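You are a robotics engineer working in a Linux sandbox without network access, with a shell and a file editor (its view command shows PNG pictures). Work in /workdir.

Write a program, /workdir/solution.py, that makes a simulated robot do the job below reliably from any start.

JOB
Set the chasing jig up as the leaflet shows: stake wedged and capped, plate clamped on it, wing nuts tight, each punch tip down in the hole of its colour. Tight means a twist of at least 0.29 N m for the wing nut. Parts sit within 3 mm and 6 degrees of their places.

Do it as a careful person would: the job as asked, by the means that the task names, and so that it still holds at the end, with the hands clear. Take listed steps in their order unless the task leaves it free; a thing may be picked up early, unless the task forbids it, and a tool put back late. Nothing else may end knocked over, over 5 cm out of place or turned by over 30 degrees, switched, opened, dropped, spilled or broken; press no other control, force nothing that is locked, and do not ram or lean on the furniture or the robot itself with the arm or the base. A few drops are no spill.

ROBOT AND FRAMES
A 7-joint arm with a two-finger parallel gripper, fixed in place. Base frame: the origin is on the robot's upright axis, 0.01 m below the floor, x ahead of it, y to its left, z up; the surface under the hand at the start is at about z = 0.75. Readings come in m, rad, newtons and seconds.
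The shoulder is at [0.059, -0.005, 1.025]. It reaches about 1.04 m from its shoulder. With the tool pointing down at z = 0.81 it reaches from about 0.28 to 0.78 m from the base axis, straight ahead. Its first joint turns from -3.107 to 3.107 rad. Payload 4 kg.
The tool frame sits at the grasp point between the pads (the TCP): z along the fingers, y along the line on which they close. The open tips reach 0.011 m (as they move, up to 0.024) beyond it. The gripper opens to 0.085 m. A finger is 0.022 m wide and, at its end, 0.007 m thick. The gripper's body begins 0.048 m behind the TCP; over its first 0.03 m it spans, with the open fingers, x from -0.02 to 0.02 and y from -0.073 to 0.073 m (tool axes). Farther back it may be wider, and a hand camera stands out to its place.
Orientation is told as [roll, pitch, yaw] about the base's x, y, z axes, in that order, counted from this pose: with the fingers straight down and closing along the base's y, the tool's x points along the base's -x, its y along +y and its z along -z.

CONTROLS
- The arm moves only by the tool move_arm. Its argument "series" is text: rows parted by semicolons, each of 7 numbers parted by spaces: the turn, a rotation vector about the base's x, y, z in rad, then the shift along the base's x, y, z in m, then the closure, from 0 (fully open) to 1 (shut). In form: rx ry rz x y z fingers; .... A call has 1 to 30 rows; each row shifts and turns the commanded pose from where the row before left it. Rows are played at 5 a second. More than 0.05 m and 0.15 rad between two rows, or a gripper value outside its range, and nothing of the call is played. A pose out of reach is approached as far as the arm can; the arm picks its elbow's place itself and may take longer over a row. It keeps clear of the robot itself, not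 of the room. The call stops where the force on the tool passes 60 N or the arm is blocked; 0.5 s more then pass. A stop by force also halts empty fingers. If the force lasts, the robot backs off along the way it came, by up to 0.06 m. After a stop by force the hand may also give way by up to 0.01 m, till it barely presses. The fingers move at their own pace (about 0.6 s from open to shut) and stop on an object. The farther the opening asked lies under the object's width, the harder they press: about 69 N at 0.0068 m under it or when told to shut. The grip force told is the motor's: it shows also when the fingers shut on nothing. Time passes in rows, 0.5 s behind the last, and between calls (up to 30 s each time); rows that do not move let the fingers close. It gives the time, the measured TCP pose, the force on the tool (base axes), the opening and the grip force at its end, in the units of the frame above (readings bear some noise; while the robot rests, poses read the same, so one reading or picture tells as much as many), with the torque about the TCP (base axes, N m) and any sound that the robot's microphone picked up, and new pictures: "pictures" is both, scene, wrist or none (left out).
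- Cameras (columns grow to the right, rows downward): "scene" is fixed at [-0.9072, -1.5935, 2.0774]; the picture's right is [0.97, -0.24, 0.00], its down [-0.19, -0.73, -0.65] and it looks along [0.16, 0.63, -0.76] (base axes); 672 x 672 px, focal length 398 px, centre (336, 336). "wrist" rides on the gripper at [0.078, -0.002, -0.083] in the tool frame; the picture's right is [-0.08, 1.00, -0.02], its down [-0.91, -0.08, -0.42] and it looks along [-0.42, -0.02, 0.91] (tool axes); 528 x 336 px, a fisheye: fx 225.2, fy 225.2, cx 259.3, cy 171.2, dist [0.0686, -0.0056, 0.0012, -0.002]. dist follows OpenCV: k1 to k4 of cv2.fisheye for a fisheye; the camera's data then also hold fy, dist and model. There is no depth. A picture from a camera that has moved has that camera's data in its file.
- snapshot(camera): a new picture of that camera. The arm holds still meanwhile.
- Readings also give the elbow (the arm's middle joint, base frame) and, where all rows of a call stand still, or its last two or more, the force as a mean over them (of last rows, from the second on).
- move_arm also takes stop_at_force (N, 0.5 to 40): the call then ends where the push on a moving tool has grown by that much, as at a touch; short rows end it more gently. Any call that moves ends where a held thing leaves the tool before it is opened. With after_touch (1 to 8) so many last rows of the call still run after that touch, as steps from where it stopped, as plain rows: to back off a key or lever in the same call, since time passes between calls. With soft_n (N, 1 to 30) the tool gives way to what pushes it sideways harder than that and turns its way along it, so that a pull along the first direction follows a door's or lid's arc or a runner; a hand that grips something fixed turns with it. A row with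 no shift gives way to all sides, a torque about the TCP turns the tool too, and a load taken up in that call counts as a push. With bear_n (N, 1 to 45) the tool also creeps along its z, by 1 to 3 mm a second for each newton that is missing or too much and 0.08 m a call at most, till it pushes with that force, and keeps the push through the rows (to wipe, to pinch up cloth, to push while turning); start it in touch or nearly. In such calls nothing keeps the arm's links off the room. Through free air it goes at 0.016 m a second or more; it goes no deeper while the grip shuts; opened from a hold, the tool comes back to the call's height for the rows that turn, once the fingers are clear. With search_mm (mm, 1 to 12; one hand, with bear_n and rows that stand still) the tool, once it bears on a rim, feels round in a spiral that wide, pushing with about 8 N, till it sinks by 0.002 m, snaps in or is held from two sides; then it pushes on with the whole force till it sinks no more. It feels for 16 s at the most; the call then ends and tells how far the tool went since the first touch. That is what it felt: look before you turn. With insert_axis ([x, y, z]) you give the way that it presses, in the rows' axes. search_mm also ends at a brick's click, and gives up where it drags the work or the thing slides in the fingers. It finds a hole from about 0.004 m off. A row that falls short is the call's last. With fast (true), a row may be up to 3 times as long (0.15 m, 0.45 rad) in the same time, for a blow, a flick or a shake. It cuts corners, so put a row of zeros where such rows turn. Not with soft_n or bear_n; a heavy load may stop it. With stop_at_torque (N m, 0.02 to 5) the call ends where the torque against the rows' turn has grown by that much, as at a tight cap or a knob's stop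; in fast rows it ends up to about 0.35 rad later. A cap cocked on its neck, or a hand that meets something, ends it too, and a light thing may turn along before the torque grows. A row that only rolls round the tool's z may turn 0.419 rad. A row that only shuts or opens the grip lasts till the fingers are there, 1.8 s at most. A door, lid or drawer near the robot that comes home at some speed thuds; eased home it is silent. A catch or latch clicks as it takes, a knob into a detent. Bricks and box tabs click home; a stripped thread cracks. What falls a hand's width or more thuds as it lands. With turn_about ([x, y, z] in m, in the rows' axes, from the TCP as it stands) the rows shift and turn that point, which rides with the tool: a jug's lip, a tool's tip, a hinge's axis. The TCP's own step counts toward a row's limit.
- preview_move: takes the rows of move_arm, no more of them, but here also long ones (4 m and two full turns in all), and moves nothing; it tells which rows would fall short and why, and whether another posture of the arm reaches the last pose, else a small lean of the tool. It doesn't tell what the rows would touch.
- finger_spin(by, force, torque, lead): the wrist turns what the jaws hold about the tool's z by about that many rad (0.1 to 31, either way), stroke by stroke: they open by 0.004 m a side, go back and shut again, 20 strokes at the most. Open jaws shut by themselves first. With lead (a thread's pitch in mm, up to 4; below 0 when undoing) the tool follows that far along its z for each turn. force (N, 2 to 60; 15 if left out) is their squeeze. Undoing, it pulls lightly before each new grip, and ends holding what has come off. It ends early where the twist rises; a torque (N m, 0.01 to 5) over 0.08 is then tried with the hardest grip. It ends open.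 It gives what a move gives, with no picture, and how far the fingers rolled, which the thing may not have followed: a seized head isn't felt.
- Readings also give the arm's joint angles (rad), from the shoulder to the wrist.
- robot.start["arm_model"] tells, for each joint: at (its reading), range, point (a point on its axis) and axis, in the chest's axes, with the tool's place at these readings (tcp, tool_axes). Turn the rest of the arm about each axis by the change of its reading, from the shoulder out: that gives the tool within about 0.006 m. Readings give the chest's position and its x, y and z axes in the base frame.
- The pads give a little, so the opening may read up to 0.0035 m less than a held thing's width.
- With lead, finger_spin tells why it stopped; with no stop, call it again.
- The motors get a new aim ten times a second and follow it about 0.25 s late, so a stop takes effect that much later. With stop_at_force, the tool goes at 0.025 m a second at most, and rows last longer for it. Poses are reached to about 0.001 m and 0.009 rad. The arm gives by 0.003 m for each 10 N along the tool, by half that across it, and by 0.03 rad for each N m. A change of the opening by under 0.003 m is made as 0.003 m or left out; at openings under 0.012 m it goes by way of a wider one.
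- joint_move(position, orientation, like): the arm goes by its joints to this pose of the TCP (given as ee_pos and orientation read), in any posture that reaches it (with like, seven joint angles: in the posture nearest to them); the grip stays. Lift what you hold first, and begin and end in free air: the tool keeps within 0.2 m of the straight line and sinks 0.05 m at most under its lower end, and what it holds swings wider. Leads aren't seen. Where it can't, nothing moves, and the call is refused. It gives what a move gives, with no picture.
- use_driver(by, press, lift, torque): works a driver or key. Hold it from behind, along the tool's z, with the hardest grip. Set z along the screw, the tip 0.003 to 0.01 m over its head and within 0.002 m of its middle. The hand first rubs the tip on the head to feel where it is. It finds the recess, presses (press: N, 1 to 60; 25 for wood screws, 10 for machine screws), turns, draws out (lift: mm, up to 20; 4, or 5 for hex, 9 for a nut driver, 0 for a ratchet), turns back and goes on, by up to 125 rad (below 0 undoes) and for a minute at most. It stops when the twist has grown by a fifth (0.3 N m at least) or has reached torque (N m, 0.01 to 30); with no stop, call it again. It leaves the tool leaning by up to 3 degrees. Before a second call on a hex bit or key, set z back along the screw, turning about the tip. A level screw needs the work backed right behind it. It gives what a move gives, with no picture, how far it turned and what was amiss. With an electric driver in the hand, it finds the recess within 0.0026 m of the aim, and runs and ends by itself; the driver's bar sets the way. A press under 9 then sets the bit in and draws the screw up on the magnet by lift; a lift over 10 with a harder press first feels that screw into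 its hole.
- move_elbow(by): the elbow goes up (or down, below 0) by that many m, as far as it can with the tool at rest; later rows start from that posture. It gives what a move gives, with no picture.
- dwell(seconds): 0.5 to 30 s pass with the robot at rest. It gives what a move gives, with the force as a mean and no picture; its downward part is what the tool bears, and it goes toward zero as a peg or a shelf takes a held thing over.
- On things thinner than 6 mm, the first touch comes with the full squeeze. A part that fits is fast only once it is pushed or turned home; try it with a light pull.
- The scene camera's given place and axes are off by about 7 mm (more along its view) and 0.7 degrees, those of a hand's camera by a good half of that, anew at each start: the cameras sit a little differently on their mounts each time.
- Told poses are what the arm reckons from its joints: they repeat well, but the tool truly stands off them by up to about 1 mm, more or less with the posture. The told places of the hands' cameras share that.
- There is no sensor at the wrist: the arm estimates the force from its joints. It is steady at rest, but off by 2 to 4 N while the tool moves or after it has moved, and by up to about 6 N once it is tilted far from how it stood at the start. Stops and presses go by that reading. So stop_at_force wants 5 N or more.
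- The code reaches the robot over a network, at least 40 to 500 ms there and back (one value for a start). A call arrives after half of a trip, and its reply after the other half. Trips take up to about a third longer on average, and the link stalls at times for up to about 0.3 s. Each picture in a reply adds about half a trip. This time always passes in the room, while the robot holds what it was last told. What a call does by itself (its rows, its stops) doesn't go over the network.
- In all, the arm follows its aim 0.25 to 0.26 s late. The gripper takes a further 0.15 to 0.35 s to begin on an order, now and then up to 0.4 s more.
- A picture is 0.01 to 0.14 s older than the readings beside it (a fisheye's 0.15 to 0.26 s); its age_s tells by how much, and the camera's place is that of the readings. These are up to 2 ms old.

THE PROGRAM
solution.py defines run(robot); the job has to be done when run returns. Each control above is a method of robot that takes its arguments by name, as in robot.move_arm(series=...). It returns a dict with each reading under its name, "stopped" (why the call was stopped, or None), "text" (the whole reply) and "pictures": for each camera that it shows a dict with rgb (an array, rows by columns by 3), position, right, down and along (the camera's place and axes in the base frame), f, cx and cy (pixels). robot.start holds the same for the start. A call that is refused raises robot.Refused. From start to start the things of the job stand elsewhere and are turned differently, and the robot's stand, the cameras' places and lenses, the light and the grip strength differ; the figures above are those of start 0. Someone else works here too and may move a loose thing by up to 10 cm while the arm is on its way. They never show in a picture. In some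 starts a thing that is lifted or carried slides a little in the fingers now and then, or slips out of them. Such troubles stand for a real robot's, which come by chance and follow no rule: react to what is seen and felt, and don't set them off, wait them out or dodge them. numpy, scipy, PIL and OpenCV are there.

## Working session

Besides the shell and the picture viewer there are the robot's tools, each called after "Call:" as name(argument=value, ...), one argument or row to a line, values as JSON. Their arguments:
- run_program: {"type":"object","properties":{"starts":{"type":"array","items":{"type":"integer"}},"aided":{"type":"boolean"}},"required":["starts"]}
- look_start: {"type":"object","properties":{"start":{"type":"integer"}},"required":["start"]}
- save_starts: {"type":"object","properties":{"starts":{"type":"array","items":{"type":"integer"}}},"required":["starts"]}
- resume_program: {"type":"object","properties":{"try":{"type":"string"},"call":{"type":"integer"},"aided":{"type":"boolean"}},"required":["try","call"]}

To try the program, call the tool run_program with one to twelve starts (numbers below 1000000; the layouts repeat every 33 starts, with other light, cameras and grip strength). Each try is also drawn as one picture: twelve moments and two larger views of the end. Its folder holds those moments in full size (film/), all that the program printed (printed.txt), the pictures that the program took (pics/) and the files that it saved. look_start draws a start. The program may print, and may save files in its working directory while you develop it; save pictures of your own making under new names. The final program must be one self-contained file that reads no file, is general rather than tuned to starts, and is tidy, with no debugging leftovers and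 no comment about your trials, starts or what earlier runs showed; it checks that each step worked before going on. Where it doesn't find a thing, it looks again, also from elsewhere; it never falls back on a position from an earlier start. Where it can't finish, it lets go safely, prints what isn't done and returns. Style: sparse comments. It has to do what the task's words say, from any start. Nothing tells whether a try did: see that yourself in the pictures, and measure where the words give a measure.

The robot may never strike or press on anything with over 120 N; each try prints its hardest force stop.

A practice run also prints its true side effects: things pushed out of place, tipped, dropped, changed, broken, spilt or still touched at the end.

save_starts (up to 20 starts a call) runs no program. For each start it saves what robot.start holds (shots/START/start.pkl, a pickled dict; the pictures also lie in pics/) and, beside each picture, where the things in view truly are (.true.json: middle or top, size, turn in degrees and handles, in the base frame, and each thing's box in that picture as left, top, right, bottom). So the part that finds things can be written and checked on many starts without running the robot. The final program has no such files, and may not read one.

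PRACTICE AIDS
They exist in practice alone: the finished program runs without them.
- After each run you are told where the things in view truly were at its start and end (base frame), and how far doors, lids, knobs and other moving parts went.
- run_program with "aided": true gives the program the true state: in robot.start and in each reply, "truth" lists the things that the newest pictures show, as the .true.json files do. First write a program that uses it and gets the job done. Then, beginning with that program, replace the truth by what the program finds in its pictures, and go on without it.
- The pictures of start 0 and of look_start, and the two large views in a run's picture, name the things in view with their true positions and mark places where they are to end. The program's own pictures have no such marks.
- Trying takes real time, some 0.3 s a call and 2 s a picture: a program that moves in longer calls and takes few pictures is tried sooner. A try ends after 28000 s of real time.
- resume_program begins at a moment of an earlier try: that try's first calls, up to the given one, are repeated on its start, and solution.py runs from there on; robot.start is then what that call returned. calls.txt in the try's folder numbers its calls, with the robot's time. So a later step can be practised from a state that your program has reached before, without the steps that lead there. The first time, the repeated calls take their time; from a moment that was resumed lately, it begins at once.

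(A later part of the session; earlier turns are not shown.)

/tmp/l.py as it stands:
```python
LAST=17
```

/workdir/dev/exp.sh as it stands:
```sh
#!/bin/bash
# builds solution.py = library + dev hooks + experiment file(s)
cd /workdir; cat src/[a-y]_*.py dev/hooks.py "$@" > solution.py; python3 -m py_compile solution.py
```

Call:
run_program(
  starts=[3083,3084,3085,3086,3087,3088,3089,3090,3091,3092,3093,3094],
)

```text
start 3083: the program ran to its end; ended at 1947 s after 866 calls; force stops 0; side effects: none; picture: runs/080_start3083/film.png
truly, at the start (base frame, m): round steel stake middle [0.613, 0.199, 0.772], turned -104.0 degrees; pale wedge middle [0.62, 0.361, 0.743], turned -63.0 degrees; leather cap middle [0.61, -0.104, 0.742], turned 100.0 degrees; fish scale plate middle [0.4, 0.18, 0.742], turned -24.0 degrees; clamp dog middle [0.186, -0.512, 0.738], turned 11.0 degrees; clamp dog middle [0.512, -0.438, 0.738], turned -5.0 degrees; clamp dog middle [0.382, -0.574, 0.738], turned 148.0 degrees; red banded punch middle [0.358, -0.461, 0.789], turned 111.0 degrees; yellow banded punch middle [0.365, -0.416, 0.789], turned -10.0 degrees; green banded punch middle [0.372, -0.372, 0.789], turned -92.0 degrees; blue banded punch middle [0.379, -0.327, 0.789], turned 54.0 degrees; wing nut middle [0.256, -0.31, 0.741], turned 152.0 degrees; wing nut middle [0.309, -0.537, 0.741], turned -35.0 degrees; wing nut middle [0.264, -0.579, 0.741], turned 83.0 degrees; punch stand middle [0.369, -0.394, 0.759], turned -99.0 degrees
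truly, at the end (base frame, m): pale wedge middle [0.415, -0.085, 0.789], turned -101.0 degrees; fish scale plate middle [0.434, -0.089, 0.861], turned -64.0 degrees; clamp dog middle [0.401, 0.005, 0.876], turned 110.0 degrees; clamp dog middle [0.531, -0.106, 0.876], turned -10.0 degrees; clamp dog middle [0.37, -0.164, 0.876], turned -131.0 degrees; red banded punch middle [0.351, -0.244, 0.807], turned 121.0 degrees; yellow banded punch middle [0.398, -0.251, 0.807], turned 50.0 degrees; green banded punch middle [0.444, -0.26, 0.807], turned -29.0 degrees; blue banded punch middle [0.49, -0.269, 0.807], turned 62.0 degrees; wing nut middle [0.532, -0.106, 0.892], turned 62.0 degrees; wing nut middle [0.4, 0.006, 0.892], turned 57.0 degrees; wing nut middle [0.369, -0.165, 0.892], turned -139.0 degrees; stake keeper middle [0.542, 0.093, 0.773], turned -121.0 degrees; leaflet middle [0.795, -0.113, 0.873], turned -99.0 degrees
Wing nut tightened with 0.84 N m.
Wing nut tightened with 0.83 N m.
Wing nut tightened with 0.89 N m.
The chasing jig is set up.

start 3084: the program ran to its end; ended at 1497 s after 780 calls; force stops 0; side effects: none; picture: runs/080_start3084/film.png
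truly, at the start (base frame, m): round steel stake middle [0.446, 0.617, 0.778], turned 43.0 degrees; pale wedge middle [0.194, 0.688, 0.751], turned 57.0 degrees; leather cap middle [0.531, 0.463, 0.75], turned 155.0 degrees; fish scale plate middle [0.22, 0.455, 0.75], turned 114.0 degrees; clamp dog middle [0.299, 0.198, 0.746], turned 177.0 degrees; clamp dog middle [0.44, -0.053, 0.746], turned -59.0 degrees; clamp dog middle [0.523, 0.113, 0.746], turned -61.0 degrees; red banded punch middle [0.617, 0.162, 0.793], turned 6.0 degrees; yellow banded punch middle [0.685, 0.115, 0.793], turned -173.0 degrees; green banded punch middle [0.719, 0.092, 0.793], turned -19.0 degrees; blue banded punch middle [0.651, 0.138, 0.793], turned -33.0 degrees; wing nut middle [0.578, -0.173, 0.749], turned 76.0 degrees; wing nut middle [0.748, -0.006, 0.749], turned 53.0 degrees; wing nut middle [0.629, -0.011, 0.749], turned 144.0 degrees
truly, at the end (base frame, m): pale wedge middle [0.389, 0.311, 0.794], turned -57.0 degrees; fish scale plate middle [0.405, 0.319, 0.859], turned 100.0 degrees; clamp dog middle [0.481, 0.369, 0.873], turned 33.0 degrees; clamp dog middle [0.408, 0.23, 0.873], turned -88.0 degrees; clamp dog middle [0.323, 0.362, 0.873], turned 154.0 degrees; red banded punch middle [0.445, 0.165, 0.81], turned 7.0 degrees; yellow banded punch middle [0.482, 0.189, 0.81], turned -140.0 degrees; green banded punch middle [0.518, 0.212, 0.81], turned -1.0 degrees; blue banded punch middle [0.555, 0.234, 0.81], turned -27.0 degrees; wing nut middle [0.408, 0.228, 0.888], turned 101.0 degrees; wing nut middle [0.322, 0.362, 0.888], turned -60.0 degrees; wing nut middle [0.481, 0.37, 0.888], turned 116.0 degrees; stake keeper middle [0.356, 0.59, 0.76], turned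 -92.0 degrees
Wing nut tightened with 0.68 N m.
Wing nut tightened with 0.98 N m.
Wing nut tightened with 0.77 N m.
The chasing jig is set up.

start 3085: the program ran to its end; ended at 1767 s after 828 calls; force stops 0; side effects: none; picture: runs/080_start3085/film.png
truly, at the start (base frame, m): round steel stake middle [0.062, 0.733, 0.788], turned -62.0 degrees; pale wedge middle [0.399, 0.723, 0.758], turned -140.0 degrees; leather cap middle [0.276, 0.728, 0.757], turned 174.0 degrees; fish scale plate middle [0.164, 0.541, 0.757], turned -51.0 degrees; clamp dog middle [0.456, 0.107, 0.753], turned 80.0 degrees; clamp dog middle [0.302, 0.184, 0.753], turned 102.0 degrees; clamp dog middle [0.267, 0.276, 0.753], turned 133.0 degrees; red banded punch middle [0.622, -0.022, 0.806], turned 4.0 degrees; yellow banded punch middle [0.564, 0.106, 0.806], turned -122.0 degrees; green banded punch middle [0.584, 0.063, 0.806], turned -118.0 degrees; blue banded punch middle [0.603, 0.02, 0.806], turned 31.0 degrees; wing nut middle [0.349, 0.148, 0.756], turned 163.0 degrees
truly, at the end (base frame, m): pale wedge middle [0.385, 0.356, 0.807], turned -58.0 degrees; fish scale plate middle [0.401, 0.366, 0.88], turned -94.0 degrees; clamp dog middle [0.406, 0.264, 0.896], turned -87.0 degrees; clamp dog middle [0.31, 0.414, 0.896], turned 153.0 degrees; clamp dog middle [0.488, 0.421, 0.896], turned 32.0 degrees; red banded punch middle [0.448, 0.192, 0.825], turned 34.0 degrees; yellow banded punch middle [0.489, 0.217, 0.825], turned -76.0 degrees; green banded punch middle [0.53, 0.243, 0.825], turned -71.0 degrees; blue banded punch middle [0.571, 0.269, 0.825], turned 50.0 degrees; wing nut middle [0.406, 0.263, 0.912], turned 76.0 degrees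; wing nut middle [0.309, 0.415, 0.912], turned 99.0 degrees; wing nut middle [0.489, 0.423, 0.912], turned 86.0 degrees; stake keeper middle [0.354, 0.615, 0.769], turned -36.0 degrees; leaflet middle [0.71, 0.54, 0.872], turned -51.0 degrees
Wing nut tightened with 0.76 N m.
Wing nut tightened with 0.73 N m.
Wing nut tightened with 0.68 N m.
The chasing jig is set up.

start 3086: the program ran to its end; ended at 630 s after 223 calls; force stops 0; side effects: none; picture: runs/080_start3086/film.png
truly, at the start (base frame, m): round steel stake middle [0.151, 0.777, 0.78], turned -31.0 degrees; pale wedge middle [-0.046, 0.715, 0.75], turned -95.0 degrees; leather cap middle [0.041, 0.798, 0.749], turned -140.0 degrees; fish scale plate middle [0.096, 0.569, 0.749], turned -16.0 degrees; clamp dog middle [0.739, 0.196, 0.745], turned 3.0 degrees; clamp dog middle [0.167, 0.396, 0.745], turned -21.0 degrees; clamp dog middle [0.429, 0.239, 0.745], turned -101.0 degrees; red banded punch middle [0.513, 0.332, 0.797], turned 168.0 degrees; yellow banded punch middle [0.638, 0.275, 0.797], turned 126.0 degrees; green banded punch middle [0.555, 0.313, 0.797], turned -59.0 degrees; blue banded punch middle [0.596, 0.294, 0.797], turned -61.0 degrees; wing nut middle [0.62, 0.452, 0.748], turned -161.0 degrees; wing nut middle [0.375, 0.253, 0.748], turned -151.0 degrees; stake keeper middle [0.212, 0.674, 0.76], turned -37.0 degrees
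truly, at the end (base frame, m): round steel stake middle [0.311, 0.467, 0.814], turned -37.0 degrees; pale wedge middle [0.304, 0.457, 0.799], turned -37.0 degrees; leather cap middle [0.041, 0.798, 0.749], turned -140.0 degrees; fish scale plate middle [0.096, 0.569, 0.749], turned -16.0 degrees; clamp dog middle [0.739, 0.196, 0.745], turned 3.0 degrees; clamp dog middle [0.167, 0.396, 0.745], turned -21.0 degrees; clamp dog middle [0.429, 0.239, 0.745], turned -101.0 degrees; red banded punch middle [0.513, 0.332, 0.797], turned 168.0 degrees; yellow banded punch middle [0.638, 0.275, 0.797], turned 126.0 degrees; green banded punch middle [0.555, 0.313, 0.797], turned -59.0 degrees; blue banded punch middle [0.596, 0.294, 0.797], turned -61.0 degrees; wing nut middle [0.62, 0.452, 0.748], turned -161.0 degrees; wing nut middle [0.496, 0.212, 0.748], turned 143.0 degrees; wing nut middle [0.375, 0.253, 0.748], turned -151.0 degrees; stake keeper middle [0.212, 0.674, 0.76], turned -37.0 degrees; punch stand middle [0.576, 0.304, 0.766], turned -25.0 degrees
Stopped because the wedge did not go home. Not done: drive the wedge, cap the stake, lay the plate, centre the plate, set dog 1, set dog 2, set dog 3, start wing nut 1, tighten wing nut 1, start wing nut 2, tighten wing nut 2, start wing nut 3, tighten wing nut 3, rack punch 1, rack punch 2, rack punch 3, rack punch 4, check the clamped plate.

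start 3087: the program ran to its end; ended at 1722 s after 812 calls; force stops 0; side effects: none; picture: runs/080_start3087/film.png
truly, at the start (base frame, m): 
truly, at the end (base frame, m): 
Wing nut tightened with 0.76 N m.
Wing nut tightened with 0.82 N m.
Wing nut tightened with 0.95 N m.
The chasing jig is set up.

start 3088: the program ran to its end; ended at 1758 s after 824 calls; force stops 0; side effects: none; picture: runs/080_start3088/film.png
truly, at the start (base frame, m): round steel stake middle [0.674, 0.299, 0.789], turned 32.0 degrees; pale wedge middle [0.353, 0.658, 0.76], turned -40.0 degrees; leather cap middle [0.237, 0.702, 0.759], turned 24.0 degrees; fish scale plate middle [0.392, 0.469, 0.759], turned -36.0 degrees; clamp dog middle [0.724, -0.058, 0.755], turned -163.0 degrees; clamp dog middle [0.679, 0.033, 0.755], turned -71.0 degrees; clamp dog middle [0.469, -0.032, 0.755], turned -25.0 degrees; red banded punch middle [0.61, -0.162, 0.806], turned -128.0 degrees; yellow banded punch middle [0.587, -0.075, 0.806], turned 128.0 degrees; green banded punch middle [0.575, -0.031, 0.806], turned 41.0 degrees; blue banded punch middle [0.598, -0.118, 0.806], turned -157.0 degrees; wing nut middle [0.372, 0.064, 0.758], turned 100.0 degrees; wing nut middle [0.511, -0.232, 0.758], turned 12.0 degrees; wing nut middle [0.741, -0.209, 0.758], turned -146.0 degrees; punch stand middle [0.592, -0.096, 0.776], turned -75.0 degrees
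truly, at the end (base frame, m): pale wedge middle [0.461, 0.225, 0.807], turned -79.0 degrees; fish scale plate middle [0.48, 0.23, 0.878], turned -40.0 degrees; clamp dog middle [0.447, 0.137, 0.893], turned -110.0 degrees; clamp dog middle [0.577, 0.247, 0.893], turned 11.0 degrees; clamp dog middle [0.416, 0.304, 0.893], turned 131.0 degrees; yellow banded punch middle [0.503, 0.063, 0.825], turned 166.0 degrees; green banded punch middle [0.55, 0.072, 0.825], turned 53.0 degrees; blue banded punch middle [0.597, 0.081, 0.825], turned -133.0 degrees; wing nut middle [0.578, 0.247, 0.909], turned -82.0 degrees; wing nut middle [0.415, 0.306, 0.909], turned 96.0 degrees; wing nut middle [0.446, 0.135, 0.909], turned 80.0 degrees; punch stand middle [0.592, -0.096, 0.776], turned -75.0 degrees; stake keeper middle [0.596, 0.484, 0.77], turned -31.0 degrees
Wing nut tightened with 0.68 N m.
Wing nut tightened with 0.68 N m.
Wing nut tightened with 0.73 N m.
The chasing jig is set up.

start 3089: the program ran to its end; ended at 1414 s after 723 calls; force stops 0; side effects: none; picture: runs/080_start3089/film.png
truly, at the start (base frame, m): round steel stake middle [0.616, 0.108, 0.788], turned 105.0 degrees; pale wedge middle [0.324, 0.397, 0.759], turned 126.0 degrees; leather cap middle [0.638, 0.401, 0.758], turned 118.0 degrees; fish scale plate middle [0.384, 0.219, 0.758], turned 17.0 degrees; clamp dog middle [0.272, -0.055, 0.754], turned -102.0 degrees; clamp dog middle [0.374, -0.347, 0.754], turned 90.0 degrees; clamp dog middle [0.293, -0.211, 0.754], turned 44.0 degrees; red banded punch middle [0.426, -0.452, 0.805], turned -160.0 degrees; yellow banded punch middle [0.443, -0.41, 0.805], turned -38.0 degrees; green banded punch middle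 [0.476, -0.326, 0.805], turned 159.0 degrees; blue banded punch middle [0.459, -0.368, 0.805], turned 96.0 degrees; wing nut middle [0.259, -0.364, 0.757], turned -144.0 degrees; wing nut middle [0.318, -0.308, 0.757], turned 146.0 degrees; wing nut middle [0.533, -0.393, 0.757], turned -40.0 degrees; stake keeper middle [0.555, 0.245, 0.769], turned -106.0 degrees; leaflet middle [0.797, 0.018, 0.887], turned -97.0 degrees
truly, at the end (base frame, m): pale wedge middle [0.409, -0.014, 0.805], turned -91.0 degrees; fish scale plate middle [0.429, -0.014, 0.877], turned -15.0 degrees; clamp dog middle [0.528, -0.016, 0.892], turned -1.0 degrees; clamp dog middle [0.378, -0.099, 0.892], turned -121.0 degrees; clamp dog middle [0.381, 0.074, 0.892], turned 119.0 degrees; red banded punch middle [0.372, -0.18, 0.823], turned -143.0 degrees; yellow banded punch middle [0.419, -0.182, 0.823], turned 16.0 degrees; green banded punch middle [0.467, -0.182, 0.823], turned 158.0 degrees; blue banded punch middle [0.514, -0.183, 0.823], turned 111.0 degrees; wing nut middle [0.38, 0.075, 0.908], turned -70.0 degrees; wing nut middle [0.529, -0.016, 0.908], turned 92.0 degrees; wing nut middle [0.376, -0.1, 0.908], turned 77.0 degrees; stake keeper middle [0.555, 0.245, 0.769], turned -106.0 degrees; leaflet middle [0.797, 0.018, 0.887], turned -97.0 degrees
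Wing nut tightened with 0.94 N m.
Wing nut tightened with 0.80 N m.
Wing nut tightened with 0.65 N m.
The chasing jig is set up.

start 3090: the program ran to its end; ended at 2071 s after 909 calls; force stops 0; side effects: none; picture: runs/080_start3090/film.png
truly, at the start (base frame, m): round steel stake middle [0.501, 0.601, 0.786], turned 58.0 degrees; pale wedge middle [0.524, 0.698, 0.756], turned 104.0 degrees; leather cap middle [0.318, 0.663, 0.755], turned 33.0 degrees; fish scale plate middle [0.35, 0.481, 0.755], turned 19.0 degrees; clamp dog middle [0.549, -0.132, 0.751], turned 12.0 degrees; clamp dog middle [0.759, -0.219, 0.751], turned -145.0 degrees; clamp dog middle [0.544, -0.216, 0.751], turned 164.0 degrees; red banded punch middle [0.669, -0.109, 0.804], turned 29.0 degrees; yellow banded punch middle [0.631, -0.024, 0.804], turned -74.0 degrees; green banded punch middle [0.612, 0.018, 0.804], turned 128.0 degrees; blue banded punch middle [0.65, -0.067, 0.804], turned 71.0 degrees; wing nut middle [0.469, -0.005, 0.754], turned 134.0 degrees; wing nut middle [0.348, 0.181, 0.754], turned 160.0 degrees; stake keeper middle [0.579, 0.514, 0.767], turned -84.0 degrees; leaflet middle [0.784, 0.356, 0.884], turned -82.0 degrees
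truly, at the end (base frame, m): round steel stake middle [0.495, 0.256, 0.821], turned 103.0 degrees; pale wedge middle [0.475, 0.252, 0.805], turned -76.0 degrees; leather cap middle [0.495, 0.256, 0.859], turned 2.0 degrees; fish scale plate middle [0.494, 0.257, 0.878], turned -11.0 degrees; clamp dog middle [0.593, 0.28, 0.894], turned 14.0 degrees; clamp dog middle [0.466, 0.159, 0.894], turned -106.0 degrees; clamp dog middle [0.423, 0.331, 0.894], turned 134.0 degrees; red banded punch middle [0.483, 0.075, 0.823], turned 44.0 degrees; yellow banded punch middle [0.53, 0.088, 0.823], turned -45.0 degrees; green banded punch middle [0.578, 0.099, 0.823], turned 144.0 degrees; blue banded punch middle [0.625, 0.11, 0.823], turned 84.0 degrees; wing nut middle [0.423, 0.331, 0.91], turned -68.0 degrees; wing nut middle [0.595, 0.281, 0.91], turned -65.0 degrees; wing nut middle [0.466, 0.157, 0.91], turned 94.0 degrees; stake keeper middle [0.579, 0.514, 0.767], turned -84.0 degrees; leaflet middle [0.784, 0.356, 0.884], turned -82.0 degrees
Wing nut tightened with 0.83 N m.
Wing nut tightened with 0.93 N m.
Wing nut tightened with 0.98 N m.
The chasing jig is set up.

start 3091: the program ran to its end; ended at 426 s after 181 calls; force stops 0; side effects: none; picture: runs/080_start3091/film.png
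truly, at the start (base frame, m): round steel stake middle [0.358, 0.829, 0.766], turned -144.0 degrees; pale wedge middle [0.278, 0.737, 0.74], turned 102.0 degrees; leather cap middle [0.492, 0.593, 0.738], turned 95.0 degrees; fish scale plate middle [0.143, 0.596, 0.739], turned -19.0 degrees; clamp dog middle [0.303, 0.285, 0.735], turned 166.0 degrees; clamp dog middle [0.46, 0.13, 0.735], turned -81.0 degrees; red banded punch middle [0.746, 0.199, 0.782], turned -72.0 degrees; yellow banded punch middle [0.68, 0.249, 0.782], turned 91.0 degrees; green banded punch middle [0.713, 0.224, 0.782], turned -1.0 degrees; blue banded punch middle [0.646, 0.273, 0.782], turned 45.0 degrees; wing nut middle [0.59, 0.158, 0.737], turned 127.0 degrees; wing nut middle [0.728, 0.087, 0.737], turned -118.0 degrees; wing nut middle [0.615, 0.461, 0.737], turned -87.0 degrees
truly, at the end (base frame, m): round steel stake middle [0.358, 0.829, 0.766], turned -144.0 degrees; pale wedge middle [0.278, 0.737, 0.74], turned 102.0 degrees; leather cap middle [0.492, 0.593, 0.738], turned 95.0 degrees; fish scale plate middle [0.143, 0.596, 0.739], turned -19.0 degrees; clamp dog middle [0.303, 0.285, 0.735], turned 166.0 degrees; clamp dog middle [0.68, 0.358, 0.735], turned -31.0 degrees; clamp dog middle [0.46, 0.13, 0.735], turned -81.0 degrees; red banded punch middle [0.746, 0.199, 0.782], turned -72.0 degrees; yellow banded punch middle [0.68, 0.249, 0.782], turned 91.0 degrees; green banded punch middle [0.713, 0.224, 0.782], turned -1.0 degrees; blue banded punch middle [0.646, 0.273, 0.782], turned 45.0 degrees; wing nut middle [0.59, 0.158, 0.737], turned 127.0 degrees; wing nut middle [0.615, 0.461, 0.737], turned -87.0 degrees; stake keeper middle [0.337, 0.613,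 0.749], turned -36.0 degrees; punch stand middle [0.696, 0.236, 0.754], turned -37.0 degrees; leaflet middle [0.66, 0.675, 0.865], turned -57.0 degrees
Stopped because the views of the jig do not agree. Not done: find the jig, find the parts, set the stake, feed the wedge, drive the wedge, cap the stake, lay the plate, centre the plate, set dog 1, set dog 2, set dog 3, start wing nut 1, tighten wing nut 1, start wing nut 2, tighten wing nut 2, start wing nut 3, tighten wing nut 3, rack punch 1, rack punch 2, rack punch 3, rack punch 4, check the clamped plate.

start 3092: the program ran to its end; ended at 1512 s after 804 calls; force stops 0; side effects: none; picture: runs/080_start3092/film.png
truly, at the start (base frame, m): round steel stake middle [0.221, 0.676, 0.788], turned 78.0 degrees; pale wedge middle [0.118, 0.653, 0.759], turned 49.0 degrees; leather cap middle [0.038, 0.604, 0.757], turned -17.0 degrees; fish scale plate middle [0.15, 0.47, 0.758], turned 110.0 degrees; clamp dog middle [0.667, 0.234, 0.753], turned -115.0 degrees; clamp dog middle [0.334, 0.125, 0.753], turned 9.0 degrees; clamp dog middle [0.594, 0.341, 0.753], turned 102.0 degrees; red banded punch middle [0.652, -0.006, 0.806], turned -51.0 degrees; yellow banded punch middle [0.579, 0.051, 0.806], turned 64.0 degrees; green banded punch middle [0.542, 0.08, 0.806], turned -105.0 degrees; blue banded punch middle [0.615, 0.023, 0.806], turned 137.0 degrees; wing nut middle [0.313, 0.195, 0.756], turned -14.0 degrees; wing nut middle [0.525, -0.025, 0.756], turned 169.0 degrees; wing nut middle [0.387, 0.062, 0.756], turned -172.0 degrees
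truly, at the end (base frame, m): pale wedge middle [0.375, 0.301, 0.807], turned -57.0 degrees; fish scale plate middle [0.392, 0.312, 0.88], turned 54.0 degrees; clamp dog middle [0.398, 0.211, 0.895], turned -86.0 degrees; clamp dog middle [0.301, 0.357, 0.895], turned 154.0 degrees; clamp dog middle [0.475, 0.367, 0.895], turned 33.0 degrees; red banded punch middle [0.441, 0.138, 0.825], turned -36.0 degrees; yellow banded punch middle [0.482, 0.166, 0.825], turned 84.0 degrees; green banded punch middle [0.522, 0.192, 0.825], turned -88.0 degrees; blue banded punch middle [0.562, 0.219, 0.825], turned 157.0 degrees; wing nut middle [0.478, 0.368, 0.911], turned -63.0 degrees; wing nut middle [0.398, 0.209, 0.911], turned 117.0 degrees; wing nut middle [0.299, 0.358, 0.911], turned -42.0 degrees; stake keeper middle [0.387, 0.583, 0.79], turned -71.0 degrees; leaflet middle [0.669, 0.516, 0.878], turned -52.0 degrees
Wing nut tightened with 0.76 N m.
Wing nut tightened with 0.71 N m.
Wing nut tightened with 0.70 N m.
The chasing jig is set up.

start 3093: the program ran to its end; ended at 1875 s after 987 calls; force stops 0; side effects: none; picture: runs/080_start3093/film.png
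truly, at the start (base frame, m): round steel stake middle [0.17, 0.775, 0.773], turned -56.0 degrees; pale wedge middle [0.429, 0.675, 0.743], turned -152.0 degrees; leather cap middle [0.25, 0.663, 0.741], turned -166.0 degrees; fish scale plate middle [0.149, 0.552, 0.742], turned 165.0 degrees; clamp dog middle [0.511, 0.185, 0.737], turned -169.0 degrees; clamp dog middle [0.562, 0.144, 0.737], turned 51.0 degrees; clamp dog middle [0.481, 0.024, 0.737], turned 151.0 degrees; red banded punch middle [0.653, 0.287, 0.79], turned -87.0 degrees; yellow banded punch middle [0.714, 0.16, 0.79], turned 132.0 degrees; green banded punch middle [0.673, 0.245, 0.79], turned -148.0 degrees; blue banded punch middle [0.693, 0.202, 0.79], turned -138.0 degrees; wing nut middle [0.323, 0.197, 0.74], turned 65.0 degrees; wing nut middle [0.624, -0.046, 0.74], turned -32.0 degrees; wing nut middle [0.566, -0.125, 0.74], turned -11.0 degrees
truly, at the end (base frame, m): pale wedge middle [0.365, 0.369, 0.791], turned -58.0 degrees; fish scale plate middle [0.38, 0.38, 0.865], turned 123.0 degrees; clamp dog middle [0.467, 0.435, 0.881], turned 32.0 degrees; clamp dog middle [0.291, 0.428, 0.881], turned 153.0 degrees; clamp dog middle [0.385, 0.278, 0.881], turned -88.0 degrees; red banded punch middle [0.427, 0.204, 0.81], turned -85.0 degrees; yellow banded punch middle [0.469, 0.23, 0.81], turned 179.0 degrees; green banded punch middle [0.51, 0.257, 0.81], turned -98.0 degrees; blue banded punch middle [0.552, 0.282, 0.81], turned -120.0 degrees; wing nut middle [0.469, 0.436, 0.898], turned 81.0 degrees; wing nut middle [0.289, 0.429, 0.898], turned -85.0 degrees; wing nut middle [0.385, 0.276, 0.898], turned -120.0 degrees; stake keeper middle [0.349, 0.593, 0.753],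 turned -66.0 degrees
Wing nut tightened with 0.78 N m.
Wing nut tightened with 0.70 N m.
Wing nut tightened with 0.85 N m.
The chasing jig is set up.

start 3094: the program ran to its end; ended at 1602 s after 819 calls; force stops 0; side effects: none; picture: runs/080_start3094/film.png
truly, at the start (base frame, m): round steel stake middle [0.504, 0.389, 0.788], turned -90.0 degrees; pale wedge middle [0.377, 0.586, 0.758], turned 46.0 degrees; leather cap middle [0.264, 0.595, 0.757], turned -23.0 degrees; fish scale plate middle [0.079, 0.463, 0.757], turned 120.0 degrees; clamp dog middle [0.533, -0.051, 0.753], turned -161.0 degrees; clamp dog middle [0.595, -0.101, 0.753], turned -59.0 degrees; clamp dog middle [0.233, 0.238, 0.753], turned 91.0 degrees; red banded punch middle [0.748, 0.113, 0.805], turned 84.0 degrees; yellow banded punch middle [0.687, 0.182, 0.805], turned 53.0 degrees; green banded punch middle [0.657, 0.216, 0.805], turned 95.0 degrees; blue banded punch middle [0.718, 0.147, 0.805], turned -37.0 degrees; wing nut middle [0.562, 0.112, 0.756], turned 96.0 degrees; wing nut middle [0.305, 0.106, 0.756], turned -31.0 degrees
truly, at the end (base frame, m): pale wedge middle [0.361, 0.269, 0.806], turned -53.0 degrees; fish scale plate middle [0.376, 0.282, 0.878], turned 68.0 degrees; clamp dog middle [0.282, 0.318, 0.894], turned 157.0 degrees; clamp dog middle [0.39, 0.18, 0.894], turned -84.0 degrees; clamp dog middle [0.456, 0.342, 0.894], turned 38.0 degrees; red banded punch middle [0.438, 0.113, 0.824], turned 89.0 degrees; yellow banded punch middle [0.476, 0.142, 0.824], turned 93.0 degrees; green banded punch middle [0.514, 0.171, 0.824], turned 89.0 degrees; blue banded punch middle [0.552, 0.202, 0.824], turned 3.0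 degrees; wing nut middle [0.39, 0.179, 0.91], turned -44.0 degrees; wing nut middle [0.282, 0.319, 0.91], turned -15.0 degrees; wing nut middle [0.457, 0.343, 0.91], turned -27.0 degrees; stake keeper middle [0.334, 0.504, 0.768], turned -43.0 degrees
Wing nut tightened with 0.82 N m.
Wing nut tightened with 0.69 N m.
Wing nut tightened with 1.01 N m.
The chasing jig is set up.
```

```bash
cd /workdir; ls runs/080_start3086 runs/080_start3091; tail -130 runs/080_start3086/calls.txt | cut -c1-260; cat dev/show.py dev/pp.py
```

```text
runs/080_start3086:
calls.txt
film
film.png
pics
printed.txt
solution.py

runs/080_start3091:
calls.txt
film
film.png
pics
printed.txt
solution.py
94 269.9 s move_arm
95 271.1 s move_arm
96 277.4 s move_arm
97 279.1 s move_arm
98 280.7 s move_arm
99 282.4 s move_arm
100 283.6 s move_arm
101 291.9 s joint_move
102 293.7 s move_arm
103 294.9 s move_arm
104 300.1 s move_arm
105 301.3 s move_arm
106 303.1 s move_arm
107 304.8 s move_arm
108 306.8 s move_arm
109 308.0 s move_arm
110 309.3 s joint_move
111 310.7 s move_arm
112 311.9 s move_arm
113 316.9 s move_arm
114 318.1 s move_arm
115 319.8 s move_arm
116 321.5 s move_arm
117 323.4 s move_arm
118 324.6 s move_arm
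119 326.0 s joint_move
120 327.4 s move_arm
121 328.7 s move_arm
122 333.8 s move_arm
123 335.0 s move_arm
124 336.6 s move_arm
125 338.7 s move_arm
126 340.4 s move_arm
127 342.1 s move_arm
128 345.5 s joint_move
129 346.7 s move_arm
130 351.6 s joint_move
131 352.8 s move_arm
132 356.6 s joint_move
133 357.9 s move_arm
134 360.8 s joint_move
135 362.0 s move_arm
136 365.2 s joint_move
137 366.5 s move_arm
138 371.5 s joint_move
139 372.8 s move_arm
140 376.1 s joint_move
141 378.5 s joint_move
142 379.7 s move_arm
143 383.8 s joint_move
144 385.1 s move_arm
145 417.4 s move_arm
146 427.2 s joint_move
147 428.4 s move_arm
148 429.6 s move_arm
149 434.7 s move_arm
150 436.0 s move_arm
151 437.7 s move_arm
152 439.6 s move_arm
153 441.6 s move_arm
154 442.9 s move_arm
155 444.3 s joint_move
156 445.8 s move_arm
157 447.0 s move_arm
158 451.7 s move_arm
159 453.0 s move_arm
160 454.6 s move_arm
161 456.5 s move_arm
162 458.4 s move_arm
163 459.6 s move_arm
164 461.1 s joint_move
165 462.6 s move_arm
166 463.8 s move_arm
167 468.7 s move_arm
168 469.9 s move_arm
169 471.6 s move_arm
170 473.3 s move_arm
171 474.9 s move_arm
172 476.4 s move_arm
173 480.1 s joint_move
174 481.3 s move_arm
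175 486.8 s joint_move
176 488.0 s move_arm
177 492.9 s joint_move
178 494.2 s move_arm
179 497.3 s joint_move
180 498.6 s move_arm
181 502.2 s joint_move
182 504.2 s move_arm
183 507.5 s joint_move
184 508.7 s move_arm
185 512.3 s joint_move
186 513.5 s move_arm
187 517.1 s joint_move
188 518.3 s move_arm
189 551.2 s move_arm
190 564.7 s joint_move
191 566.2 s move_arm
192 567.5 s move_arm
193 572.4 s move_arm
194 573.5 s move_arm
195 575.2 s move_arm
196 577.0 s move_arm
197 579.1 s move_arm
198 580.5 s joint_move
199 582.0 s move_arm
200 583.3 s move_arm
201 588.1 s move_arm
202 589.4 s move_arm
203 591.0 s move_arm
204 592.8 s move_arm
205 595.1 s move_arm
206 596.5 s move_arm
207 597.9 s joint_move
208 599.4 s move_arm
209 600.6 s move_arm
210 605.5 s move_arm
211 606.7 s move_arm
212 608.3 s move_arm
213 610.3 s move_arm
214 612.6 s move_arm
215 613.8 s move_arm
216 615.1 s joint_move
217 616.5 s move_arm
218 617.7 s move_arm
219 622.5 s move_arm
220 623.9 s move_arm
221 625.6 s move_arm
222 627.6 s move_arm
223 629.5 s move_arm
# usage: show.py RUN cols zoom [view numbers...]
exec(open('/workdir/dev/util.py').read())
r=rundir(sys.argv[1]); fs=[f'{r}/v{int(n):04d}.pkl' for n in sys.argv[4:]] or sorted(glob.glob(r+'/v*.pkl'))
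V=[loadview(f) for f in fs]; sheet([overlay(v,[],float(sys.argv[3])) for v in V],int(sys.argv[2]),labels=[v.n for v in V])
# usage: pp.py RUNDIR cols zoom n1 n2 ... (or a-b) : sheet of a try's own pictures
import sys,glob,cv2,numpy as np,re
d='/workdir/runs/'+sys.argv[1]; cols=int(sys.argv[2]); z=float(sys.argv[3])
have=sorted(int(re.findall(r'(\d+)_wrist',f)[0]) for f in glob.glob(d+'/pics/*_wrist.png')); N=[]
for a in sys.argv[4:]:
    if '-' in a: lo,hi=map(int,a.split('-')); N+=[n for n in have if lo<=n<=hi]
    else: N.append(int(a))
I=[]
for n in N:
    im=cv2.resize(cv2.imread(d+'/pics/%03d_wrist.png'%n),None,fx=z,fy=z,interpolation=cv2.INTER_AREA if z<1 else cv2.INTER_CUBIC)
    cv2.putText(im,str(n),(3,16),0,.55,(0,255,255),2); I.append(im)
while len(I)%cols: I.append(0*I[0])
cv2.imwrite('/workdir/pics/m.png',np.vstack([np.hstack(I[i:i+cols]) for i in range(0,len(I),cols)]))
```

View /workdir/runs/080_start3086/film.png

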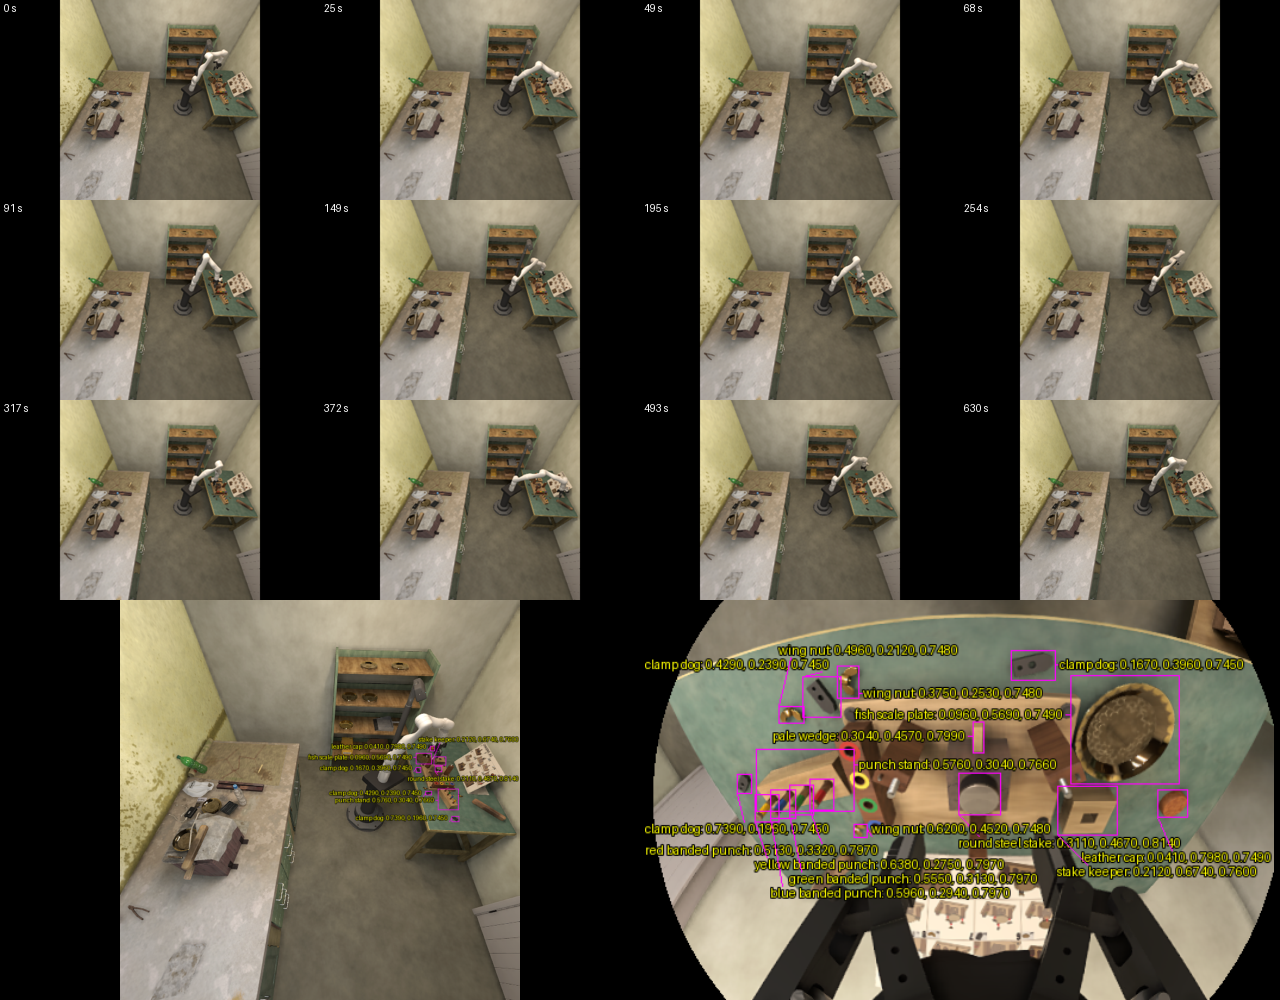

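```bash
cd /workdir && cat dev/hooks.py; cat dev/res.sh
```

```text
# ---- dev hooks
import pickle, time
np.set_printoptions(precision=4,suppress=True,linewidth=200)
_log=open('log.txt','w'); _calls=[0]; _truth=[None]
def log(*a): print('[%d]'%_calls[0],*a,file=_log,flush=True)
class Spy:
    def __init__(s,r): s._r=r; s.start=r.start if 'wrist' in r.start['pictures'] else dict(r.start,pictures=r.snapshot(camera='wrist')['pictures']); s.Refused=r.Refused; s._f=open('trace.txt','w'); _truth[0]=r.start.get('truth')
    def __getattr__(s,n):
        f=getattr(s._r,n)
        def g(**k):
            _calls[0]+=1
            try: d=f(**k)
            except s.Refused as e:
                print(_calls[0],n,'REFUSED',e,file=s._f,flush=True); raise
            if d.get('truth'): _truth[0]=d['truth']
            o={a:b for a,b in k.items() if a!='series'}
            if 'series' in k:
                r=np.array([[float(x) for x in row.split()] for row in k['series'].split(';')]); o['n']=len(r); o['d']=(r[:,3:6].sum(0)*1000).round(1).tolist(); o['g']=round(float(85*(1-r[-1,6])),1)
            skip=('text','truth','pictures','chest position','chest axes','elbow','wrist','scene','time')
            print(_calls[0],n,o,'->',' '.join(f'{a[:12]}={b}' for a,b in d.items() if a not in skip and b is not None),file=s._f,flush=True)
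            return d
        return g
_look=Arm.look
def _saved_look(self):
    v=_look(self); v.n=_calls[0]
    w=dict(self.reply['pictures']['wrist']); w['png']=cv2.imencode('.png',w.pop('rgb'))[1]
    pickle.dump(dict(w=w,tool=v.tool,gap=v.gap,mount=v.optics.mount.copy(),green=v.optics.green,truth=self.reply.get('truth')),open('v%04d.pkl'%_calls[0],'wb'))
    return v
Arm.look=_saved_look
def truth(name): return [t for t in _truth[0] or [] if name in t['name']]
def tr(name,near=None):
    L=truth(name)
    if near is not None and L: L=[min(L,key=lambda t:norm(np.array(t['centre'])-near))]
    return [(t['centre'],t['yaw'],t['tilt'],t['foot_top_z']) for t in L]
TN={'keeper':'keeper','stake':'steel','wedge':'wedge','cap':'cap','plate':'plate','dog':'dog','wing nut':'nut','punch stand':'stand','punch':'banded'}
def terr(t):
    L=[x for x in _truth[0] or [] if TN[t.kind.name] in x['name']]
    if not L: return ''
    x=min(L,key=lambda x:norm(x['centre']-t.middle)); y=yaw_of(t.T) if abs(t.T[2,2])>.7 else bearing(t.T[:3,2])
    return '| err %s yaw %.1f tilt %s %s'%(((t.middle-x['centre'])*1000).round(1),wrap(y-x['yaw']*DEG,np.pi/2)/DEG,x['tilt'],x['name'][:3] if t.kind is PUNCH else '')
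def describe(t): return 'rest %d/%d'%(round(np.arccos(np.clip(t.T[2,2],-1,1))/DEG),0 if upright(t.T) else round(np.arctan2(t.T[2,1],-t.T[2,0])/DEG))
def draw(view,things):
    pickle.dump((JIG.mm/MM,[(t.kind.name,t.T) for t in things]),open('d%04d.pkl'%view.n,'wb'))
import zlib,base64,traceback
def save_state(job,i):
    b=job.bench; th=lambda L:[(t.kind.name,{k:v for k,v in vars(t).items() if k!='kind'}) for t in L]
    d=dict(i=i,s=JIG.mm/MM,optics=vars(job.arm.optics),closure=job.arm.closure,job={k:v for k,v in vars(job).items() if k not in('arm','bench','views','held')},
        bench={k:v for k,v in vars(b).items() if k not in('grid','placed','loose')},placed=th(b.placed),loose=th(b.loose),
        views=[({k:x for k,x in vars(v).items() if k in('told','tool','gap','focal','centre','lens','n')},cv2.imencode('.jpg',v.rgb.astype(np.uint8))[1]) for v in job.views])
    open('state_%02d_%d.bin'%(i,_calls[0]),'wb').write(base64.b64encode(zlib.compress(pickle.dumps(d))))
def load_state(job,text):
    d=pickle.loads(zlib.decompress(base64.b64decode(text))); K={k.name:k for k in KINDS}
    for k in KINDS: k.resize(d['s'])
    def th(L):
        out=[Thing(K[n],v['T']) for n,v in L]
        for t,(n,v) in zip(out,L): vars(t).update(v)
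        return out
    vars(job.arm.optics).update(d['optics']); job.arm.closure=d['closure']; vars(job).update(d['job'])
    job.bench=Bench.__new__(Bench); job.bench.grid=level_grid(d['bench']['jig'][:3,3],0.85,CELL); vars(job.bench).update(d['bench']); job.bench.placed=th(d['placed']); job.bench.loose=th(d['loose']); job.views=[]
    for a,j in d['views']:
        v=View.__new__(View); vars(v).update(a); v.rgb=cv2.imdecode(j,1).astype(np.float32); v.optics=job.arm.optics; job.views.append(v)
    if 'ring_colours' in d['job']:
        job.bench.ring_colours=unit(np.array(d['job']['ring_colours']))
        for t in job.bench.loose:
            if t.kind is PUNCH: t.hole=job.bench.hole_for(t,job.views)
    if 'odd' not in d['bench']: job.bench.chart(job.views)
    return d['i']
STATE=None

def keep_case(job,view):
    h=job.held
    pickle.dump(dict(s=JIG.mm/MM,kind=h.thing.kind.name,hold=h.hold,ref=getattr(h,'ref',None),n=view.n,others=[(t.kind.name,t.T) for t in job.bench.others(h.thing)]),open('c%04d.pkl'%view.n,'wb'))
LAST=99
def dev_begin(job,steps):
    return steps[:LAST][load_state(job,STATE) if STATE else 0:]
def dev_step(job,steps):
    i=[n for n,_ in job.steps()].index(steps[0][0])
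    if i==1: log('jig',job.bench.jig[:3,3],yaw_of(job.bench.jig)/DEG,JIG.mm/MM)
    if i>1: save_state(job,i)
    log('=====',i,steps[0][0],'t',job.arm.reply['time'],'cpu',round(time.process_time()))
def dev_end(job):
    log('===== end t',job.arm.reply['time'])
    if _truth[0] and job.bench:
        with contextlib.suppress(Trouble):
            job.arm.jaws(OPEN); job.look_down(apply(job.bench.jig,[0,-.03,.1]),(.3,))
        for t in job.bench.placed[1:]: log('END',t.kind.name,terr(t))
#!/bin/bash
# res.sh RUNDIR STEP [extra files] : builds solution.py that resumes from the saved state
cd /workdir; f=$(ls runs/$1/state_$2_*.bin | head -1); echo "STATE='$(cat $f)'" > /tmp/state.py; shift; shift
dev/exp.sh /tmp/state.py "$@"; echo $f
```

```bash
cd /workdir && python3 dev/pp.py 080_start3091 3 0.8 0-20; head -24 runs/080_start3091/calls.txt
```

```text
1 4.0 s joint_move
2 8.1 s joint_move
3 8.9 s move_arm
4 13.1 s joint_move
5 13.9 s move_arm
6 18.4 s joint_move
7 19.2 s move_arm
8 23.6 s joint_move
9 24.4 s move_arm
10 26.4 s joint_move
11 27.2 s move_arm
12 30.6 s joint_move
13 31.4 s move_arm
14 34.8 s joint_move
15 35.6 s move_arm
16 37.6 s joint_move
17 38.4 s move_arm
18 42.3 s joint_move
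19 43.1 s move_arm
20 50.6 s joint_move
21 51.4 s move_arm
22 55.5 s joint_move
23 56.4 s move_arm
24 60.8 s joint_move
```

View /workdir/pics/m.png

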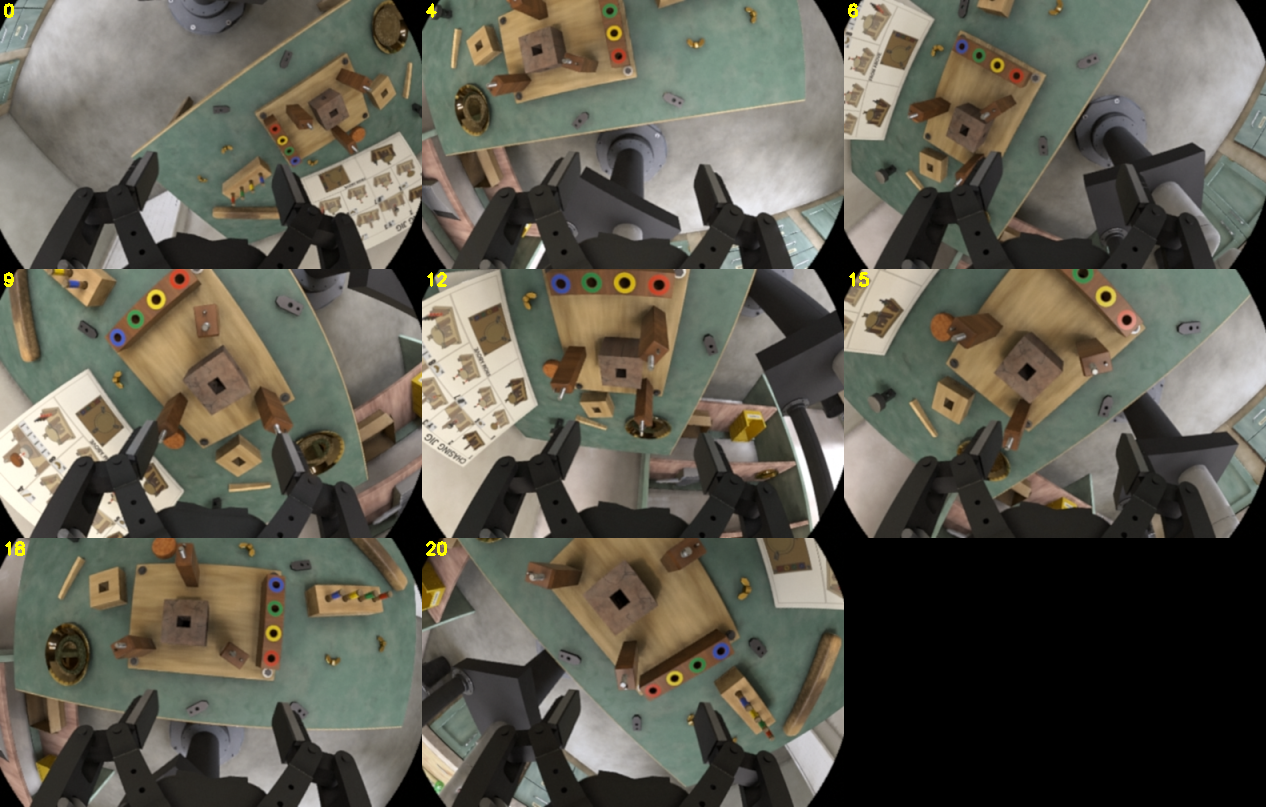

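```bash
cd /workdir && ls runs/080_start3091/pics | head -8; cat runs/080_start3091/pics/009_wrist.json; cat dev/util.py | head -60; echo "LAST=5" > /tmp/l.py; dev/exp.sh /tmp/l.py
```

```text
000_scene.json
000_scene.png
000_wrist.json
000_wrist.png
004_wrist.json
004_wrist.png
006_wrist.json
006_wrist.png
{"position": [0.4091, 0.3159, 1.0546], "right": [-0.9909, -0.0891, -0.1011], "down": [-0.1255, 0.8826, 0.453], "along": [0.0488, 0.4615, -0.8857], "f": 229.6, "cx": 255.5, "cy": 161.8, "fy": 229.6, "dist": [0.1008, -0.0053, -0.0064, -0.0007], "model": "fisheye", "age_s": 0.211}import sys,glob,pickle,functools,time,json
for f in sorted(glob.glob('/workdir/src/[a-y]_*.py')): exec(compile(open(f).read(),f,'exec'))
np.set_printoptions(precision=4,suppress=True,linewidth=160)
def tool_of(d): return pose(d['ee_pos'],Rotation.from_euler('xyz',d['orientation']).as_matrix()@TOOL_DOWN)
def told(w):
    u,_,vt=np.linalg.svd(np.array([w['right'],w['down'],w['along']]).T); return pose(w['position'],u@vt)
def oldview(f,start,mount,gap=0.085):
    st=pickle.load(open(f'/workdir/shots/{start}/start.pkl','rb'))
    X=inv(told(st['pictures']['wrist']))@tool_of(st)
    w=pickle.load(open(f,'rb'))['pictures']['wrist']
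    return View(w,told(w)@X,gap,mount)
def overlay(v,items,z=2,crop=None,mask=False,gain=1):
    im=np.clip(v.rgb*gain,0,255).astype(np.uint8)
    x0=y0=0
    if crop is not None:
        c,h=crop; c=v.project(c); x0=int(np.clip(c[0]-h,0,528-2*h)); y0=int(np.clip(c[1]-h,0,336-2*h)); im=im[y0:y0+2*h,x0:x0+2*h]
    im=cv2.resize(im,None,fx=z,fy=z,interpolation=cv2.INTER_CUBIC)
    for sh,T,s in items:
        i,_=sh.visible(apply(inv(T),v.eye)/s)
        for u in v.project(apply(T,sh.points[i]*s)):
            cv2.circle(im,tuple(np.round(((u-[x0,y0]+.5)*z-.5)*8).astype(int)),7,(0,255,255),-1,cv2.LINE_AA,3)
    if mask:
        cs,_=cv2.findContours((v.clear>0).astype(np.uint8),cv2.RETR_LIST,cv2.CHAIN_APPROX_NONE)
        cv2.polylines(im,[((c-[x0,y0]+.5)*z).astype(np.int32) for c in cs],True,(255,0,255))
    return np.ascontiguousarray(im[::-1,::-1])
def sheet(ims,cols,name='m',labels=None):
    ims=[np.ascontiguousarray(i) for i in ims]
    if labels:
        for i,l in zip(ims,labels): cv2.putText(i,str(l),(3,13),0,0.45,(255,255,0),1)
    while len(ims)%cols: ims.append(ims[0]*0)
    cv2.imwrite(f'/workdir/pics/{name}.png',np.vstack([np.hstack(ims[i:i+cols]) for i in range(0,len(ims),cols)])[:,:,::-1])
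def loadview(f,mount=None):
    d=pickle.load(open(f,'rb')); w=d['w']; w['rgb']=cv2.imdecode(w['png'],1)
    o=mount or Optics()
    if mount is None: o.mount=d['mount']; o.green=d.get('green',o.green)
    v=View(w,d['tool'],d['gap'],o); v.truth=d['truth']; v.n=int(f[-8:-4]); return v
def lastrun(k=1): return sorted(glob.glob('/workdir/runs/*'),key=lambda s:int(s.split('/')[-1].split('_')[0]))[-k]
def rundir(n):
    n=str(n).split('_'); return glob.glob('/workdir/runs/%03d_start%s'%(int(n[0]),n[1] if len(n)>1 else '*'))[0]
def ortho(v,T,half,px=400,grid=5,gain=1):
    g=(np.arange(px)-px/2+.5)/px*2*half
    X,Y=np.meshgrid(g,-g); P=apply(T,np.stack([X,Y,0*X],-1)*MM)
    im=np.clip(cv2.remap(v.rgb,v.project(P).astype(np.float32),None,cv2.INTER_CUBIC)*gain,0,255).astype(np.uint8)
    if grid:
      for x in np.arange(-(half//grid)*grid,half,grid):
        for y in np.arange(-(half//grid)*grid,half,grid):
            cv2.circle(im,(int(px/2+x*px/2/half),int(px/2-y*px/2/half)),2 if x==0 or y==0 else 1,(255,0,255) if x==0 or y==0 else (0,255,255),-1)
    return im
def alltruth(V,start=None):
    T={}
    L=[t for v in V for t in v.truth or []]
    if start is not None and start<33:
        for c in ('scene','wrist'): L+=json.load(open(f'/workdir/shots/{start}/pics/000_{c}.true.json'))['things']
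    for t in L: T[(t['name'],round(t['centre'][0],2),round(t['centre'][1],2))]=t
    return list(T.values())
def survey_run(r):
    mount=Optics(); V=[loadview(f,mount) for f in sorted(glob.glob(rundir(r)+'/v*.pkl'))]; JIG.resize(1)
    F=max([Fit(JIG.shape,[V[0]],sized_pose,g,[.02,.02,.003,.1,.1],[8,6,4,3]) for g in jig_guesses(V[0],.745)],key=lambda f:f.quality)
    F=Fit(JIG.shape,V,sized_pose,np.r_[F.x,np.zeros(6)],[.01,.01,.02,.05,.05]+[.004]*3+[.007]*3,[10,8,6,4,3,2,2],calibrate=True)
    mount.mount=F.x[5:]
```

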